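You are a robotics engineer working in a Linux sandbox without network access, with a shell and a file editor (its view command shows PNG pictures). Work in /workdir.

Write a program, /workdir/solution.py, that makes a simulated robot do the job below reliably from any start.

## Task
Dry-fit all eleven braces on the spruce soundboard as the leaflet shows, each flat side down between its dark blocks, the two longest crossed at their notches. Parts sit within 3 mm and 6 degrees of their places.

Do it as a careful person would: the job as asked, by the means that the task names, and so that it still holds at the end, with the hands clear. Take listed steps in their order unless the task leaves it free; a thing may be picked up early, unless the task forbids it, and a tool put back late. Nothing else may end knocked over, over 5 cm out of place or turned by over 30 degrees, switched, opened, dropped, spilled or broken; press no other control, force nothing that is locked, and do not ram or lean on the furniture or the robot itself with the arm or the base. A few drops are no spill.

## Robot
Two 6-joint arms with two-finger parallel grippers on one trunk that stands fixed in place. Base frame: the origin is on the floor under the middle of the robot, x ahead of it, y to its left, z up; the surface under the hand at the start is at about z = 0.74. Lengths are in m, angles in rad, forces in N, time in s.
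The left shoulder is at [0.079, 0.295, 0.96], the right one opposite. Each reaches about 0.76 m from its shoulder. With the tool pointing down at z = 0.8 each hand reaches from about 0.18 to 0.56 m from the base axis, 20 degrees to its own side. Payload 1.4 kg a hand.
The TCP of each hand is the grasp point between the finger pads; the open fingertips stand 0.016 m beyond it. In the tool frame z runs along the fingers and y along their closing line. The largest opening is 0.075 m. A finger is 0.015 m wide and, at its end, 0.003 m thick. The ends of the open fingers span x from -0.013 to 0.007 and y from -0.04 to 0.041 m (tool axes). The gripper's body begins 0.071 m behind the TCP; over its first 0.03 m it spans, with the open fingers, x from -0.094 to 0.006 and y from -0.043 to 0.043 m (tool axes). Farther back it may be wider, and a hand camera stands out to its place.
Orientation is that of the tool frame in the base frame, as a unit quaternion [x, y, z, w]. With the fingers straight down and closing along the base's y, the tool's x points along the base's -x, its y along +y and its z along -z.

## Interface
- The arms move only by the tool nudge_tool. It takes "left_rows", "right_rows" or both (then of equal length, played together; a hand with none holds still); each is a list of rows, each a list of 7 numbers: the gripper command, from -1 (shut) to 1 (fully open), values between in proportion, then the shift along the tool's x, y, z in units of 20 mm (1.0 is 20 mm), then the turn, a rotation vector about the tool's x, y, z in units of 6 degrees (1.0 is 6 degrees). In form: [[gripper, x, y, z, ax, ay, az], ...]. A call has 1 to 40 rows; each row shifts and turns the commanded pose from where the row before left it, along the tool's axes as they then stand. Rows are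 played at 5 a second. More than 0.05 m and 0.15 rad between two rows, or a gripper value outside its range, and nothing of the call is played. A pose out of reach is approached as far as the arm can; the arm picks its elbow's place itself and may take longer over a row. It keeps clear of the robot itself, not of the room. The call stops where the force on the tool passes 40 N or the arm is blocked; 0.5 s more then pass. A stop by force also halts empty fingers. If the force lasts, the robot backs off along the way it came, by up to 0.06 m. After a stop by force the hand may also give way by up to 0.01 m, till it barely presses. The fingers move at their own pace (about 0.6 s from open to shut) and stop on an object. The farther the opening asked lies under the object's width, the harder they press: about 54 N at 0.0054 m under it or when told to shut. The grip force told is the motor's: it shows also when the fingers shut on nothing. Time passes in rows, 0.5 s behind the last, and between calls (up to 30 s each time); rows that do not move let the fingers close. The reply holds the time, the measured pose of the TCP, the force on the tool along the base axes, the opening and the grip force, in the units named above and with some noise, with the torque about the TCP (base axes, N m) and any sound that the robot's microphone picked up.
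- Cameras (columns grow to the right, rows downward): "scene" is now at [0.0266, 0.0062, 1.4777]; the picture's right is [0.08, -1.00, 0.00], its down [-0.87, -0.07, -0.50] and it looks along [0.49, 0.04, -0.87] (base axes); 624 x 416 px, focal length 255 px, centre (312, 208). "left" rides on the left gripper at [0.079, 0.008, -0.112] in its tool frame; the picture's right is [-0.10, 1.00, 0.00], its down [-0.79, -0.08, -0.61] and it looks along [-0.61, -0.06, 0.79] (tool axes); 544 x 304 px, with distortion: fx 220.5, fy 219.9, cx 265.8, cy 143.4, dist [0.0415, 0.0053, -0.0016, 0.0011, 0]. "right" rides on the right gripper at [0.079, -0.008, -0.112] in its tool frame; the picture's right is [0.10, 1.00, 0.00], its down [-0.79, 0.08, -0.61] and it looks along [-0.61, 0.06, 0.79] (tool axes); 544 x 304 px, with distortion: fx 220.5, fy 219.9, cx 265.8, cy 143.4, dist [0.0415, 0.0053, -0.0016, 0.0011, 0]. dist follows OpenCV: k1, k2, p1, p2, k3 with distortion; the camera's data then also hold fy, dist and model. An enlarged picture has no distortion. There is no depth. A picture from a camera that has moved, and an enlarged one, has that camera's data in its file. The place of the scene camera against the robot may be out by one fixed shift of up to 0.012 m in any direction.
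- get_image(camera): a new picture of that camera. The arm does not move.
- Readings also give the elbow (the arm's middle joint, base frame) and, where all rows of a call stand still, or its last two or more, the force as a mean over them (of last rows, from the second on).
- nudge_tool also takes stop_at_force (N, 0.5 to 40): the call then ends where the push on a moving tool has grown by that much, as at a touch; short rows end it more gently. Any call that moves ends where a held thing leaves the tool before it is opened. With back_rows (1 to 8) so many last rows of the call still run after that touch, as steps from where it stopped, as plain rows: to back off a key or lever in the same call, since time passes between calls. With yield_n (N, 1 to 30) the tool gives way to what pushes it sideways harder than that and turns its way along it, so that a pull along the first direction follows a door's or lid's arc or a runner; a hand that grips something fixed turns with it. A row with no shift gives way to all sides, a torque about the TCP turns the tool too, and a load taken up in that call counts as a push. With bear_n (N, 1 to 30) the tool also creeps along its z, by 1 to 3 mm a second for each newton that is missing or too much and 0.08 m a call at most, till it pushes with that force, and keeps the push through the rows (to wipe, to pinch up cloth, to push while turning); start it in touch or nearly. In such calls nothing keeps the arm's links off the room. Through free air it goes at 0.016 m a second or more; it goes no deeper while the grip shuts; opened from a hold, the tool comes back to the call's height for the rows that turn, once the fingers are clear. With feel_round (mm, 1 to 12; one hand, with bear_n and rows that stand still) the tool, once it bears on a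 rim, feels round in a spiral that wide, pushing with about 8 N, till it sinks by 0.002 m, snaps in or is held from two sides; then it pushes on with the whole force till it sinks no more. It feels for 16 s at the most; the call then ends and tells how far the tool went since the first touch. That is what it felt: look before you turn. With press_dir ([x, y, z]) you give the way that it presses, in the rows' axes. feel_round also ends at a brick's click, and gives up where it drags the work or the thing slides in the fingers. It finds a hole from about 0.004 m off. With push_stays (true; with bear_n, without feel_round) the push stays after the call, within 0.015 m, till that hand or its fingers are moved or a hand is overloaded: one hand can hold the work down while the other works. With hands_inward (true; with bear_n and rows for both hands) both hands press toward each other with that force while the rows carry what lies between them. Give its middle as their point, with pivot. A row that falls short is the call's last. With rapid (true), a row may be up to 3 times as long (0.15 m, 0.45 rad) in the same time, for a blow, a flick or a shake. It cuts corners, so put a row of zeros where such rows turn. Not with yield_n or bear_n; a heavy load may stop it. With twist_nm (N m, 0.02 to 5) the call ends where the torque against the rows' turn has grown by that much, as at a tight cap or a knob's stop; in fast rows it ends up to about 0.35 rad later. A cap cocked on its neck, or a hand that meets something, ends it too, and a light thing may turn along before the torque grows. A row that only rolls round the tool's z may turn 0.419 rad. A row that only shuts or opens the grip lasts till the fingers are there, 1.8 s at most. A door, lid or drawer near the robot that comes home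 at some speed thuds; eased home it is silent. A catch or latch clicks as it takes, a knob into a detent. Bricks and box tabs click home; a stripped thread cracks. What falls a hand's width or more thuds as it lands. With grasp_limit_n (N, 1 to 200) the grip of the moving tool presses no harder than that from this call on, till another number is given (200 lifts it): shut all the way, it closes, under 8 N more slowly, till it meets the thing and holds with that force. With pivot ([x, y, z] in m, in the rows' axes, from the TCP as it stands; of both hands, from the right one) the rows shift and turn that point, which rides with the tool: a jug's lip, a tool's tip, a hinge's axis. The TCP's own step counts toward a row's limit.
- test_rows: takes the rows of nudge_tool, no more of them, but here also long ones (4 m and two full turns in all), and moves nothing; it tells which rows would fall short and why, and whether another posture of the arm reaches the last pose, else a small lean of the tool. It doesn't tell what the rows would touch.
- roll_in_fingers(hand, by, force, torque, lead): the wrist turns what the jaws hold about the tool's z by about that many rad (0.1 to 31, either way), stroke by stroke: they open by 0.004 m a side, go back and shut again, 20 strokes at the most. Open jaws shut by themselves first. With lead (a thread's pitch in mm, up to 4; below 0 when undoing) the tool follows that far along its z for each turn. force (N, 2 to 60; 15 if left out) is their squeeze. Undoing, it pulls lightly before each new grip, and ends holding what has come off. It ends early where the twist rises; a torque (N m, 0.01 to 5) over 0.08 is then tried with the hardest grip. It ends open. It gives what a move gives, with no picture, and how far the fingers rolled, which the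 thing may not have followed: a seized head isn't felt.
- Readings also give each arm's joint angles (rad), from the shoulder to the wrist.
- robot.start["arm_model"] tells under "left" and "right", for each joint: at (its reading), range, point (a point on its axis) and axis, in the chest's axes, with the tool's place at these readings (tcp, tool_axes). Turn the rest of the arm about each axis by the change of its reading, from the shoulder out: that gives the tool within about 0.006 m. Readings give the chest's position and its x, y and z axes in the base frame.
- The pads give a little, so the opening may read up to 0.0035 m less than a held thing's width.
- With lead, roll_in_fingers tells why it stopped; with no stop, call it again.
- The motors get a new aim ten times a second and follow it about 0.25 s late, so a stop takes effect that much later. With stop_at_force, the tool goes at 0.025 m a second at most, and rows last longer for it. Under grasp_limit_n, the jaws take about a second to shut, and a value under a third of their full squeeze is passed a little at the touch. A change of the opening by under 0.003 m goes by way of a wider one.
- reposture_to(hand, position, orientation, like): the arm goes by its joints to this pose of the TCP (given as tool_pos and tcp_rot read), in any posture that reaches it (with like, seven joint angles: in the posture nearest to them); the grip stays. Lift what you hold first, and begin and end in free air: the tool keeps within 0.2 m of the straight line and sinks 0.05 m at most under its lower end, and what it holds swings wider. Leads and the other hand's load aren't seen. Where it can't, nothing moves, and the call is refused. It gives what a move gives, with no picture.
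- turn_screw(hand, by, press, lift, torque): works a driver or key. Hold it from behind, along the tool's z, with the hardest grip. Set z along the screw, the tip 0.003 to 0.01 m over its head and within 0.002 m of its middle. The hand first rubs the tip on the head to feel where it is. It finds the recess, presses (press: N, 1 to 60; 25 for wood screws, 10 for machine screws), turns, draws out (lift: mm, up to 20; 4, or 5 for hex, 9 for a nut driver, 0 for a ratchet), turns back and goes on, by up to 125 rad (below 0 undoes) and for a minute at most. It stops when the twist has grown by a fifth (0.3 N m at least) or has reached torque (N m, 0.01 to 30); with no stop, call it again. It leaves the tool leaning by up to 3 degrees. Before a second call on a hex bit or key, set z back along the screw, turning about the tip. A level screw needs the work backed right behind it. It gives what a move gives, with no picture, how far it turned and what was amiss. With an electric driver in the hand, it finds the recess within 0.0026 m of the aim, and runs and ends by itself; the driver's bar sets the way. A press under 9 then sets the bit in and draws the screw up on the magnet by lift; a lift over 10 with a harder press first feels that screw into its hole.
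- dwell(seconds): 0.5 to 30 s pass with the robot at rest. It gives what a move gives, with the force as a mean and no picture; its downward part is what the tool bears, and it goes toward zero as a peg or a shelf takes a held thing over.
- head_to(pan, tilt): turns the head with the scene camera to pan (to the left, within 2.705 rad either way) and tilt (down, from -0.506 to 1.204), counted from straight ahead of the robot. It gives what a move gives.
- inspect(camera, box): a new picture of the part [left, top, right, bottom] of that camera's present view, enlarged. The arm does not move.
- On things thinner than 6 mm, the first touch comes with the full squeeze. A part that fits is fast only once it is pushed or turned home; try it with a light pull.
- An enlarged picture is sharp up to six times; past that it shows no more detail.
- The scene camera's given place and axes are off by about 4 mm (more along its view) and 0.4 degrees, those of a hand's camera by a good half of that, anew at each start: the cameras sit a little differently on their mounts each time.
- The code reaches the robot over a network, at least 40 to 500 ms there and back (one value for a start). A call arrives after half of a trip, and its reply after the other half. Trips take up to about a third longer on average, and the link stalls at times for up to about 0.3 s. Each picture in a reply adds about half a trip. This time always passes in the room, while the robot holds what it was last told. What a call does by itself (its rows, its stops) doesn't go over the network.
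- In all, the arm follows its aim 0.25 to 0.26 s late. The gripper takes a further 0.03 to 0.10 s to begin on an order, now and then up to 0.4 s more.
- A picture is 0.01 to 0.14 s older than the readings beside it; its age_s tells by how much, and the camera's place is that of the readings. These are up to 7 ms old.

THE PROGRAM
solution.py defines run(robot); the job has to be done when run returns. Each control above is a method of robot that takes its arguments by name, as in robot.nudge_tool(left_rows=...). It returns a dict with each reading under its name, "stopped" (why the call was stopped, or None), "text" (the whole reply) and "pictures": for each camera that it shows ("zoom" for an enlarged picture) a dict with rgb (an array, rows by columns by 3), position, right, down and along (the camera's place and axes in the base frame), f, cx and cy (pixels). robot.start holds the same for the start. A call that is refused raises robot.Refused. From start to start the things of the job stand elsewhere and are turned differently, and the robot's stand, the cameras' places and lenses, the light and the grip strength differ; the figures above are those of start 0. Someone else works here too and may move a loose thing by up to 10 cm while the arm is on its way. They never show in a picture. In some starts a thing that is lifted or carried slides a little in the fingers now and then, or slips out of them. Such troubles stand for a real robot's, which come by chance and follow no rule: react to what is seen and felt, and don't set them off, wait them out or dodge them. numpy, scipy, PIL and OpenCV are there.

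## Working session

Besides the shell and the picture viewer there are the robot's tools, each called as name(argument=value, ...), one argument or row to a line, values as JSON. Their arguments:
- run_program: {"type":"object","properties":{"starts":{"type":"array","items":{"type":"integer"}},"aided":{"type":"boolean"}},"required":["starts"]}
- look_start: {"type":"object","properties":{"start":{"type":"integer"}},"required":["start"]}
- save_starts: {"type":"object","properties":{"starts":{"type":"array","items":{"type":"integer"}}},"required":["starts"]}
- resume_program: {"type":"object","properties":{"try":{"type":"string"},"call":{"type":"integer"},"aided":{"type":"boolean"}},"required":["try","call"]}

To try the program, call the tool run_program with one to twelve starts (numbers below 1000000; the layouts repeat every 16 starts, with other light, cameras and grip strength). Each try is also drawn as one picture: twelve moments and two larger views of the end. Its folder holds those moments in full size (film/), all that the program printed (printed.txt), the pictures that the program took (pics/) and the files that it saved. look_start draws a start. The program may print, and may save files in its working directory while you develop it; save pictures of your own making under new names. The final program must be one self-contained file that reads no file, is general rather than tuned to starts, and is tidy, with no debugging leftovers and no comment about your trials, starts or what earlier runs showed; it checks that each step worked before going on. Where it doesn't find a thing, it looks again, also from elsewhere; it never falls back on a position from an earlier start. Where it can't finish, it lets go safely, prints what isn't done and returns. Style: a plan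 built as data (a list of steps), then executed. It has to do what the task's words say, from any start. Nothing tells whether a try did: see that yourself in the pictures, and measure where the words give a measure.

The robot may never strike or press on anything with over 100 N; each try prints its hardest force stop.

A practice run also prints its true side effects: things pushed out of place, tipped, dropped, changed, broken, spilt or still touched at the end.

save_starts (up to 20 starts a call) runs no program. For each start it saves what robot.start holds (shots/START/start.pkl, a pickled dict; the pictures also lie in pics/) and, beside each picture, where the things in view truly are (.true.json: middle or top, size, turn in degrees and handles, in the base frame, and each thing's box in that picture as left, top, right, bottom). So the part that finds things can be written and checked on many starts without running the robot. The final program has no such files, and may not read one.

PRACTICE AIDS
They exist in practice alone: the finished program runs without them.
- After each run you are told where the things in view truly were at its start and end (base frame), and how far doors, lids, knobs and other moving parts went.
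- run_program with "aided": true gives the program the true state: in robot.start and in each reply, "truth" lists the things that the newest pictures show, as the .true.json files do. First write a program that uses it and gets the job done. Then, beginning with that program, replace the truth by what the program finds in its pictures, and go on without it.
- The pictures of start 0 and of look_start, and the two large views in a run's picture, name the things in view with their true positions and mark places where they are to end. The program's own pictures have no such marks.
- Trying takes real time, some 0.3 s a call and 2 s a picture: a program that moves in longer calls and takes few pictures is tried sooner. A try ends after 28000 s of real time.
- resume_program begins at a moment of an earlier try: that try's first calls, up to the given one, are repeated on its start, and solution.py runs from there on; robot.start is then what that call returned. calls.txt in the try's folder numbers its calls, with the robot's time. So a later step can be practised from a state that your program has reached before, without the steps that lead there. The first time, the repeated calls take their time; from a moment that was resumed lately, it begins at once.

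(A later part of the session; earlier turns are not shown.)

```bash
cd /workdir && wc -l src/*.py && cat mk.sh && cat src/a_kin.py src/b_fit.py
```

```text
  199 src/a_kin.py
  268 src/b_fit.py
  197 src/c_shapes.py
  347 src/d_survey.py
  322 src/e_arm.py
  258 src/f_plan.py
  277 src/g_work.py
 1868 total
# sh mk.sh [dev files...] : build solution.py
cat src/*.py "$@" > solution.py && python3 -c "import ast;ast.parse(open('solution.py').read())" && wc -l solution.py
import collections
import copy
import functools
import itertools
import math

import cv2
import numpy as np
from scipy.spatial import cKDTree
from scipy.spatial.transform import Rotation

# ---------------------------------------------------------------- poses

EX, EY, EZ = np.eye(3)
DEG = math.pi / 180
HANDS = ("left", "right")
SIDE = {"left": 1.0, "right": -1.0}
OTHER = {"left": "right", "right": "left"}


def rot(vector):
    """Rotation matrix of a rotation vector."""
    return cv2.Rodrigues(np.asarray(vector, float))[0]


def rotvec(matrix):
    return Rotation.from_matrix(matrix).as_rotvec()


def pose(rotation=None, position=(0, 0, 0)):
    T = np.eye(4)
    if rotation is not None:
        T[:3, :3] = rotation
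    T[:3, 3] = position
    return T


def inv(T):
    return pose(T[:3, :3].T, -T[:3, :3].T @ T[:3, 3])


def apply(T, points):
    return np.asarray(points) @ T[:3, :3].T + T[:3, 3]


def apply_each(poses, points):
    return points @ poses[:, :3, :3].transpose(0, 2, 1) + poses[:, None, :3, 3]


def step(x):
    """Pose of six numbers: a shift and a rotation vector."""
    return pose(rot(x[3:6]), x[:3])


def offset(A, B):
    """The six numbers that lead from A to B, in A's axes."""
    D = inv(A) @ B
    return np.r_[D[:3, 3], rotvec(D[:3, :3])]


def shifted(T, by):
    return pose(T[:3, :3], T[:3, 3] + by)


def between(A, B, part):
    turn = rot(part * rotvec(A[:3, :3].T @ B[:3, :3]))
    return pose(A[:3, :3] @ turn, A[:3, 3] + part * (B[:3, 3] - A[:3, 3]))


def orthonormal(matrix):
    u, _, vt = np.linalg.svd(matrix)
    return u @ vt


def unit(v):
    return v / np.maximum(np.linalg.norm(v, axis=-1, keepdims=True), 1e-12)


def wrap(angle):
    return (angle + math.pi) % (2 * math.pi) - math.pi


def yaw_of(T):
    return math.atan2(T[1, 0], T[0, 0])


def tool_turn(heading, pitch=0.0, roll=0.0):
    """Fingers down, the camera looking toward heading; pitch swings the tips that way."""
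    return rot(heading * EZ) @ rot(roll * EX) @ rot(-pitch * EY) @ np.diag([-1.0, 1.0, -1.0])


# ---------------------------------------------------------------- kinematics

SHOULDER_AT = np.array([0.06, 0.30, 0.96])
SHOULDER_OUT, UPPER_ARM, FOREARM, WRIST_DROP = 0.02, 0.264, (0.245, 0.06), 0.074
WRIST_IN_TOOL = np.array([-0.044, 0.0, -0.1663])
JOINT_LOW = np.array([-2.58, -1.535, 0.035, -1.535, -1.535, -2.059])
JOINT_HIGH = np.array([2.58, 2.059, 3.054, 1.535, 1.535, 2.059])
FULL_STRETCH = UPPER_ARM + math.hypot(*FOREARM)


def arm_frames(hand, q):
    """Tool pose, and a point on and the direction of each joint's axis."""
    R, p = np.eye(3), SHOULDER_AT * [1, SIDE[hand], 1]
    links = ((EZ, (SHOULDER_OUT, 0, 0)), (EY, (0, 0, UPPER_ARM)), (EY, (FOREARM[0], 0, FOREARM[1])),
             (EY, (0, 0, -WRIST_DROP)), (EX, (0, 0, 0)), (EZ, WRIST_IN_TOOL))
    points, axes = [], []
    for (axis, link), angle in zip(links, q - np.array([0, 0, 1, 1, 0, 0]) * math.pi / 2):
        points.append(p)
        axes.append(R @ axis)
        R = R @ rot(axis * angle)
        p = p + R @ link
    return pose(R * [-1, 1, -1], p), np.array(points), np.array(axes)


def forward(hand, q):
    return arm_frames(hand, q)[0]


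def inverse(hand, T):
    """Elbow-up joint angles for tool poses (..., 4, 4), and the stretch that the arm has left."""
    R = T[..., :3, :3]
    w = T[..., :3, 3] + R @ WRIST_IN_TOOL - SHOULDER_AT * [1, SIDE[hand], 1]
    swing = np.arctan2(w[..., 1], w[..., 0])
    out = np.stack([np.cos(swing), np.sin(swing), 0 * swing], -1)
    across = np.stack([-np.sin(swing), np.cos(swing), 0 * swing], -1)
    x, y, z = R[..., 0], R[..., 1], R[..., 2]
    lean = np.arcsin(np.clip((z * across).sum(-1), -1, 1))
    nod = np.arctan2(-(z * out).sum(-1), -z[..., 2])
    spin = np.arctan2(-(x * across).sum(-1), (y * across).sum(-1))
    r = np.hypot(w[..., 0], w[..., 1]) - SHOULDER_OUT + WRIST_DROP * np.sin(nod)
    h = w[..., 2] + WRIST_DROP * np.cos(nod)
    d, fore = np.hypot(r, h), math.hypot(*FOREARM)
    bend = np.arccos(np.clip((d * d - UPPER_ARM ** 2 - fore ** 2) / (2 * UPPER_ARM * fore), -1, 0.99))
    lift = np.arctan2(r, h) - np.arctan2(fore * np.sin(bend), UPPER_ARM + fore * np.cos(bend))
    elbow = bend + math.atan2(FOREARM[1], FOREARM[0])
    return np.stack([swing, lift, elbow, nod - lift - elbow + math.pi, lean, spin], -1), FULL_STRETCH - d


def joint_room(q):
    return np.minimum(q - JOINT_LOW, JOINT_HIGH - q).min(-1)


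def joints_as_read(hand, q):
    s = SIDE[hand]
    return [-s * q[0], q[1], 0.0, q[2], q[3], math.pi / 2 + s * q[4], s * q[5]]


# ---------------------------------------------------------------- the robot's bulk

FINGER = np.array([  # Outline of a pad in the tool's x and z, and the finger's thickness there.
    (0.007, -0.068, 0.024), (0.007, -0.030, 0.012), (0.007, -0.014, 0.006), (0.007, 0.0, 0.004),
    (0.007, 0.0135, 0.003), (0.005, 0.0155, 0.003), (-0.005, 0.0155, 0.003), (-0.007, 0.0135, 0.003),
    (-0.018, 0.0, 0.004), (-0.029, -0.014, 0.006), (-0.042, -0.030, 0.012), (-0.094, -0.062, 0.024)])


def box(low, high):
    return np.array([[x, y, z] for x in (low[0], high[0]) for y in (low[1], high[1]) for z in (low[2], high[2])])


def finger_solids(gap):
    """Both fingers as convex slices, in the tool's axes."""
    return [np.array([[x, side * (gap / 2 + outer * thick), z] for x, z, thick in FINGER[[i, i + 1, -2 - i, -1 - i]]
                      for outer in (0, 1)]) for i in range(len(FINGER) // 2 - 1) for side in (-1, 1)]


PALM = box((-0.096, -0.047, -0.135), (0.008, 0.047, -0.062))
HAND_CAMERA = apply(pose(rot(-0.66 * EY), (0.09, 0, -0.126)), box((-0.014, -0.022, -0.013), (0.014, 0.022, 0.013)))
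CAMERA_STALK = np.vstack([box((0, -0.016, -0.12), (0.008, 0.016, -0.085)), HAND_CAMERA[:4]])
WRIST = box((-0.079, -0.035, -0.2), (-0.009, 0.035, -0.135))
HAND_SOLIDS = [PALM, HAND_CAMERA, CAMERA_STALK, WRIST]


def limb_solids(hand, q):
    """Upper arm, elbow, forearm and the wrist's motors as boxes in the base frame."""
    _, joints, axes = arm_frames(hand, q)
    knee = joints[2] + rot(axes[1] * (q[1] + q[2] - math.pi / 2)) @ EZ * FOREARM[1]
    chain, half, solids = [joints[1], joints[2], knee, joints[3], joints[4], joints[4] + 0.06 * axes[4]], 0.037, []
    for a, b in zip(chain, chain[1:]):
        along = unit(b - a)
        frame = pose(np.column_stack([along, axes[1], np.cross(along, axes[1])]), a)
        solids.append(apply(frame, box((-half, -half, -half), (np.linalg.norm(b - a) + half, half, half))))
    return solids


def filled(solids, count=3):
    """Points on and in convex solids: along the lines between their corners."""
    points = [np.linspace(a, b, count) for solid in solids for i, a in enumerate(solid) for b in solid[:i]]
    return np.unique(np.round(np.vstack(points), 4), axis=0)


def gravity_torques(T, joints, axes):
    """What the arm's own weight asks of each joint, roughly, in N m."""
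    centres = np.array([(joints[1] + joints[2]) / 2, (joints[2] + joints[3]) / 2, joints[4], joints[4],
                        apply(T, (-0.04, 0, -0.09))])
    weights = 9.81 * np.array([1.47, 0.98, 0.47, 0.4, 0.7])
    carried = np.arange(5) >= np.arange(6)[:, None] - 1
    levers = ((centres - joints[:, None]) * (weights * carried)[..., None]).sum(1)
    return (np.cross(levers, -EZ) * axes).sum(1)

# ---------------------------------------------------------------- fitting shapes to pictures

class Body:
    """A pose, against a parent body if there is one. With a spread (in its own axes) a fit may move it."""

    def __init__(self, local, spread=None, parent=None):
        self.prior, self.local, self.parent = local.copy(), local.copy(), parent
        self.information = None if spread is None else np.diag(1 / np.square(spread))
        self.covariance = None

    @property
    def T(self):
        return self.local if self.parent is None else self.parent.T @ self.local

    def as_fitted(self):
        """A new body whose prior is what the last fit left of this one."""
        body = Body(self.T)
        body.information = np.linalg.inv(self.covariance)
        return body

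    def free_links(self):
        above = [] if self.parent is None else self.parent.free_links()
        return above if self.information is None else above + [self]


class View:
    """An undistorted picture, taken by the body camera."""

    def __init__(self, picture, camera):
        self.rgb = np.asarray(picture["rgb"]).astype(np.float32)
        self.f = picture["f"]
        self.centre = np.array([picture["cx"], picture["cy"]]) - 0.5
        self.camera = camera
        self.hidden = np.zeros(self.rgb.shape[:2], np.uint8)

    @property
    def T(self):
        return self.camera.T

    def taken_by(self, camera):
        view = copy.copy(self)
        view.camera = camera
        return view

    def project(self, points):
        X = apply(inv(self.T), points)
        return self.f * X[..., :2] / np.maximum(X[..., 2:], 1e-3) + self.centre, X[..., 2]

    def rays(self, pixels):
        xy = (np.asarray(pixels, float) - self.centre) / self.f
        return np.concatenate([xy, np.ones_like(xy[..., :1])], -1) @ self.T[:3, :3].T

    def on_level(self, pixels, z):
        rays, eye = self.rays(pixels), self.T[:3, 3]
        return eye + rays * (z - eye[2]) / rays[..., 2:]

    def inside(self, pixels, margin=0.0):
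        size = np.array(self.rgb.shape[1::-1]) - 1
        return ((pixels >= margin) & (pixels <= size - margin)).all(-1)

    def sample(self, pixels, image=None):
        pixels = pixels.astype(np.float32)
        return cv2.remap(self.rgb if image is None else image, pixels[..., 0], pixels[..., 1],
                         cv2.INTER_LINEAR, borderMode=cv2.BORDER_REPLICATE)

    def paint(self, solids, grow=0):
        """Mask of convex solids, each given by its corners."""
        mask = np.zeros(self.rgb.shape[:2], np.uint8)
        to_camera, near = inv(self.T), 0.012
        for corners in solids:
            X = apply(to_camera, corners)
            front, back = X[X[:, 2] >= near], X[X[:, 2] < near]
            if not len(front):
                continue
            if len(back):
                part = (near - front[:, None, 2:]) / (back[None, :, 2:] - front[:, None, 2:])
                front = np.vstack([front, (front[:, None] + part * (back - front[:, None])).reshape(-1, 3)])
            pixels = self.f * front[:, :2] / front[:, 2:] + self.centre
            cv2.fillConvexPoly(mask, cv2.convexHull(np.round(pixels * 4).astype(np.int32)), 1, shift=2)
        return grown(mask, grow)


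def grown(mask, by):
    if by < 1:
        return mask
    return cv2.dilate(mask, cv2.getStructuringElement(cv2.MORPH_ELLIPSE, (2 * int(by) + 1,) * 2))


def lookup(mask, pixels):
    columns = np.clip(np.round(pixels[..., 0]), 0, mask.shape[1] - 1).astype(int)
    rows = np.clip(np.round(pixels[..., 1]), 0, mask.shape[0] - 1).astype(int)
    return mask[rows, columns]


def loft_edges(sections, spacing):
    """Points along the edges of a solid through convex sections: place, direction, both face normals."""
    following = np.roll(sections, -1, 1)
    faces = unit(np.cross(following[1:] - sections[:-1], sections[1:] - following[:-1]))
    cap = np.tile(unit(np.cross(*(sections[0, 1:3] - sections[0, 0]))), (1, sections.shape[1], 1))
    faces = np.concatenate([-cap, faces, cap])
    edges = []

    def add(a, b, one, other):
        length = np.linalg.norm(b - a)
        if length > 0.001 and one @ other < 0.93:
            count = max(round(length / spacing), min(4, round(length / 0.0016)), 1)
            parts = (np.arange(count) + 0.75) / (count + 0.5)
            edges.extend([a + part * (b - a), (b - a) / length, one, other] for part in parts)

    for i, j in np.ndindex(sections.shape[:2]):
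        add(sections[i, j], following[i, j], faces[i, j], faces[i + 1, j])
        if i:
            add(sections[i - 1, j], sections[i, j], faces[i, j], faces[i, j - 1])
    return np.array(edges)


def prism(outline, length):
    """The two sections of an anticlockwise (y, z) outline drawn out along x."""
    return np.array([[[end * length / 2, y, z] for y, z in outline] for end in (-1, 1)])


def moved_edges(T, edges):
    out = edges @ T[:3, :3].T
    out[:, 0] += T[:3, 3]
    return out


class Shape:
    """Something that can be fitted to pictures: convex solids, and weighted points along their edges."""
    SMEAR = (-1, 0, 1)  # Pixels along an edge over which its colours are averaged.

    def __init__(self, solids, edges):
        self.solids, self.edges, self.weights = solids, edges, np.ones(len(edges))

    def shows(self, faces, facing):
        """Which edges to look for, given their faces' normals and how many of the two face the camera."""
        return facing == 1


class Sighting:
    """The edges of one shape in one view. The shape says what its edges look like."""
    CHOICES = 3

    def __init__(self, view, shape, body, relief=None, hidden=None):
        self.view, self.shape, self.body, self.relief = view, shape, body, relief
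        self.hidden = view.hidden if hidden is None else hidden
        self.points = np.zeros((0, 3))
        self.miss = np.zeros(0)
        self.in_frame = 0

    def visible(self):
        """The edge points that should show: index, pixel, outward normal, whether lit and whether on a crease."""
        view, T, eye = self.view, self.body.T, self.view.T[:3, 3]
        edges = moved_edges(T, self.shape.edges)
        pixels, depth = view.project(edges[:, 0])
        facing = (edges[:, 2:] * (eye - edges[:, :1])).sum(2) > 0
        order = np.argsort(-3 * facing - edges[:, 2:, 2], axis=1)
        faces = np.take_along_axis(edges[:, 2:], order[..., None], 1)
        shows = self.shape.shows(faces, facing.sum(1))
        index = np.flatnonzero(shows & (depth > 0.02) & view.inside(pixels, 3))
        P, D, pixels, faces, crease = edges[index, 0], edges[index, 1], pixels[index], faces[index], facing[index].all(1)
        outward = faces[:, 1] + np.where(crease, -1, 1)[:, None] * faces[:, 0]
        across = np.cross(D, eye - P)
        normals = unit((across @ view.T[:3, :3])[:, :2]) * np.sign((across * outward).sum(1))[:, None]
        own = view.paint([apply(T, solid) for solid in self.shape.solids])
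        keep = (lookup(own, pixels + 1.8 * normals) + lookup(own, pixels + 3 * normals) == 0) | crease
        self.in_frame = keep.sum()
        for along in (-2, 0, 2):
            keep &= lookup(self.hidden, pixels + along * normals) == 0
        if self.relief is not None:
            keep &= ~self.relief.hides(P, eye)
        return index[keep], pixels[keep], normals[keep], faces[keep, 0, 2] > 0.5, crease[keep]

    def search(self, reach):
        """Finds, across each edge point, the likeliest edges within reach (pixels)."""
        index, pixels, self.normals, lit, crease = self.visible()
        self.points, self.weights = self.shape.edges[index, 0], self.shape.weights[index]
        if not len(pixels):
            return
        along = np.arange(-math.ceil(reach) - 2, math.ceil(reach) + 2.1, 0.5)
        tangents = self.normals[:, ::-1] * [1, -1]
        lines = pixels[:, None] + along[:, None] * self.normals[:, None]
        colours = np.mean([self.view.sample(lines + k * tangents[:, None]) for k in self.shape.SMEAR], 0)
        strength = self.shape.edge_strength(colours, lit[:, None], crease[:, None])
        before, middle, after = strength[:, :-2], strength[:, 1:-1], strength[:, 2:]
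        peaks = np.where((middle >= before) & (middle > after), middle, 0)
        best = np.argsort(-peaks, 1)[:, :self.CHOICES]
        before, middle, after, peaks = (np.take_along_axis(a, best, 1) for a in (before, middle, after, peaks))
        fine = np.clip(0.5 * (before - after) / np.minimum(before - 2 * middle + after, -1e-6), -0.5, 0.5)
        self.found = (pixels * self.normals).sum(1)[:, None] + along[4] + 0.5 * (best + fine)
        self.trust = np.clip(peaks, 0, 1) * np.sqrt(np.maximum(peaks, 0) / np.maximum(peaks[:, :1], 1e-6))

    def equations(self, scale):
        """Misses in pixels, their weights, the points in the world and the misses' gradients there."""
        X = apply(self.body.T, self.points)
        pixels, depth = self.view.project(X)
        misses = (pixels * self.normals).sum(1)[:, None] - self.found
        weights = self.trust / (1 + (misses / scale) ** 2) ** 2
        rows, best = np.arange(len(X)), weights.argmax(1)
        self.miss = np.where(self.trust[rows, best] > 0.15, misses[rows, best], np.inf)
        slant = -((pixels - self.view.centre) * self.normals).sum(1, keepdims=True)
        gradient = np.hstack([self.view.f * self.normals, slant]) / depth[:, None]
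        return misses[rows, best], weights[rows, best] * self.weights, X, gradient @ self.view.T[:3, :3].T

    def hits(self, within=1.0):
        return np.abs(self.miss) < within

    def share(self):
        """The part of the expected outline that was found."""
        return self.hits().sum() / (len(self.miss) + 2)


def fit(sightings, reaches):
    """Moves the free bodies till the shapes' edges lie on the edges in the pictures."""
    bodies = list(dict.fromkeys(b for s in sightings for b in s.body.free_links() + s.view.camera.free_links()))
    place = {b: slice(6 * i, 6 * i + 6) for i, b in enumerate(bodies)}
    size = 6 * len(bodies)
    for reach in reaches:
        for s in sightings:
            s.search(reach)
        for scale in (0.7 * reach, 0.5 * reach, 0.4 * reach):
            H, g = np.zeros((size, size)), np.zeros(size)
            for b in bodies:
                H[place[b], place[b]] += b.information
                g[place[b]] += b.information @ offset(b.local, b.prior)
            for s in sightings:
                if not len(s.points):
                    s.miss = np.zeros(0)
                    continue
                miss, weight, X, gradient = s.equations(scale)
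                J = np.zeros((len(X), size))
                for mover, sign in ((s.body, 1), (s.view.camera, -1)):
                    for b in mover.free_links():
                        local = gradient @ b.T[:3, :3]
                        J[:, place[b]] += sign * np.hstack([local, np.cross(apply(inv(b.T), X), local)])
                weight = weight / max(1.0, scale) ** 2
                H += J.T @ (J * weight[:, None])
                g -= J.T @ (weight * miss)
            change = np.linalg.solve(H, g)
            for b in bodies:
                b.local = b.local @ step(change[place[b]])
    covariance = np.linalg.inv(H)
    for b in bodies:
        b.covariance = covariance[place[b], place[b]]


def hunt(sightings, mover, spread):
    """Rough search, ahead of a fit, for the pose of mover that lays the shapes on the blobs they make."""
    random, spread = np.random.default_rng(0), np.asarray(spread)
    tries = random.normal(size=(4000, 6))
    tries[0] = 0
    clues = [s.shape.blobs(s.view) * (s.hidden == 0) for s in sightings]
    for stage in range(7):
        turns = Rotation.from_rotvec(tries[:, 3:] * spread[3:]).as_matrix()
        score = -0.002 * np.square(tries).sum(1)
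        for s, clue in zip(sightings, clues):
            X = apply(inv(mover.T) @ s.body.T, s.shape.middles) @ turns.transpose(0, 2, 1)
            pixels, _ = s.view.project(apply(mover.T, X + (tries[:, :3] * spread[:3])[:, None]))
            score += (lookup(clue, pixels) * s.view.inside(pixels)).mean(1)
        best = tries[np.argsort(-score)[:25]]
        tries = np.vstack([best, np.repeat(best, 32, 0) + random.normal(size=(800, 6)) * 0.35 * 0.65 ** stage])
    change = step(best[0] * spread)
    mover.local = mover.local @ (change if mover in sightings[0].body.free_links() else inv(change))


def blurred(image, sigma):
    return cv2.GaussianBlur(image.astype(np.float32), (0, 0), sigma)
```

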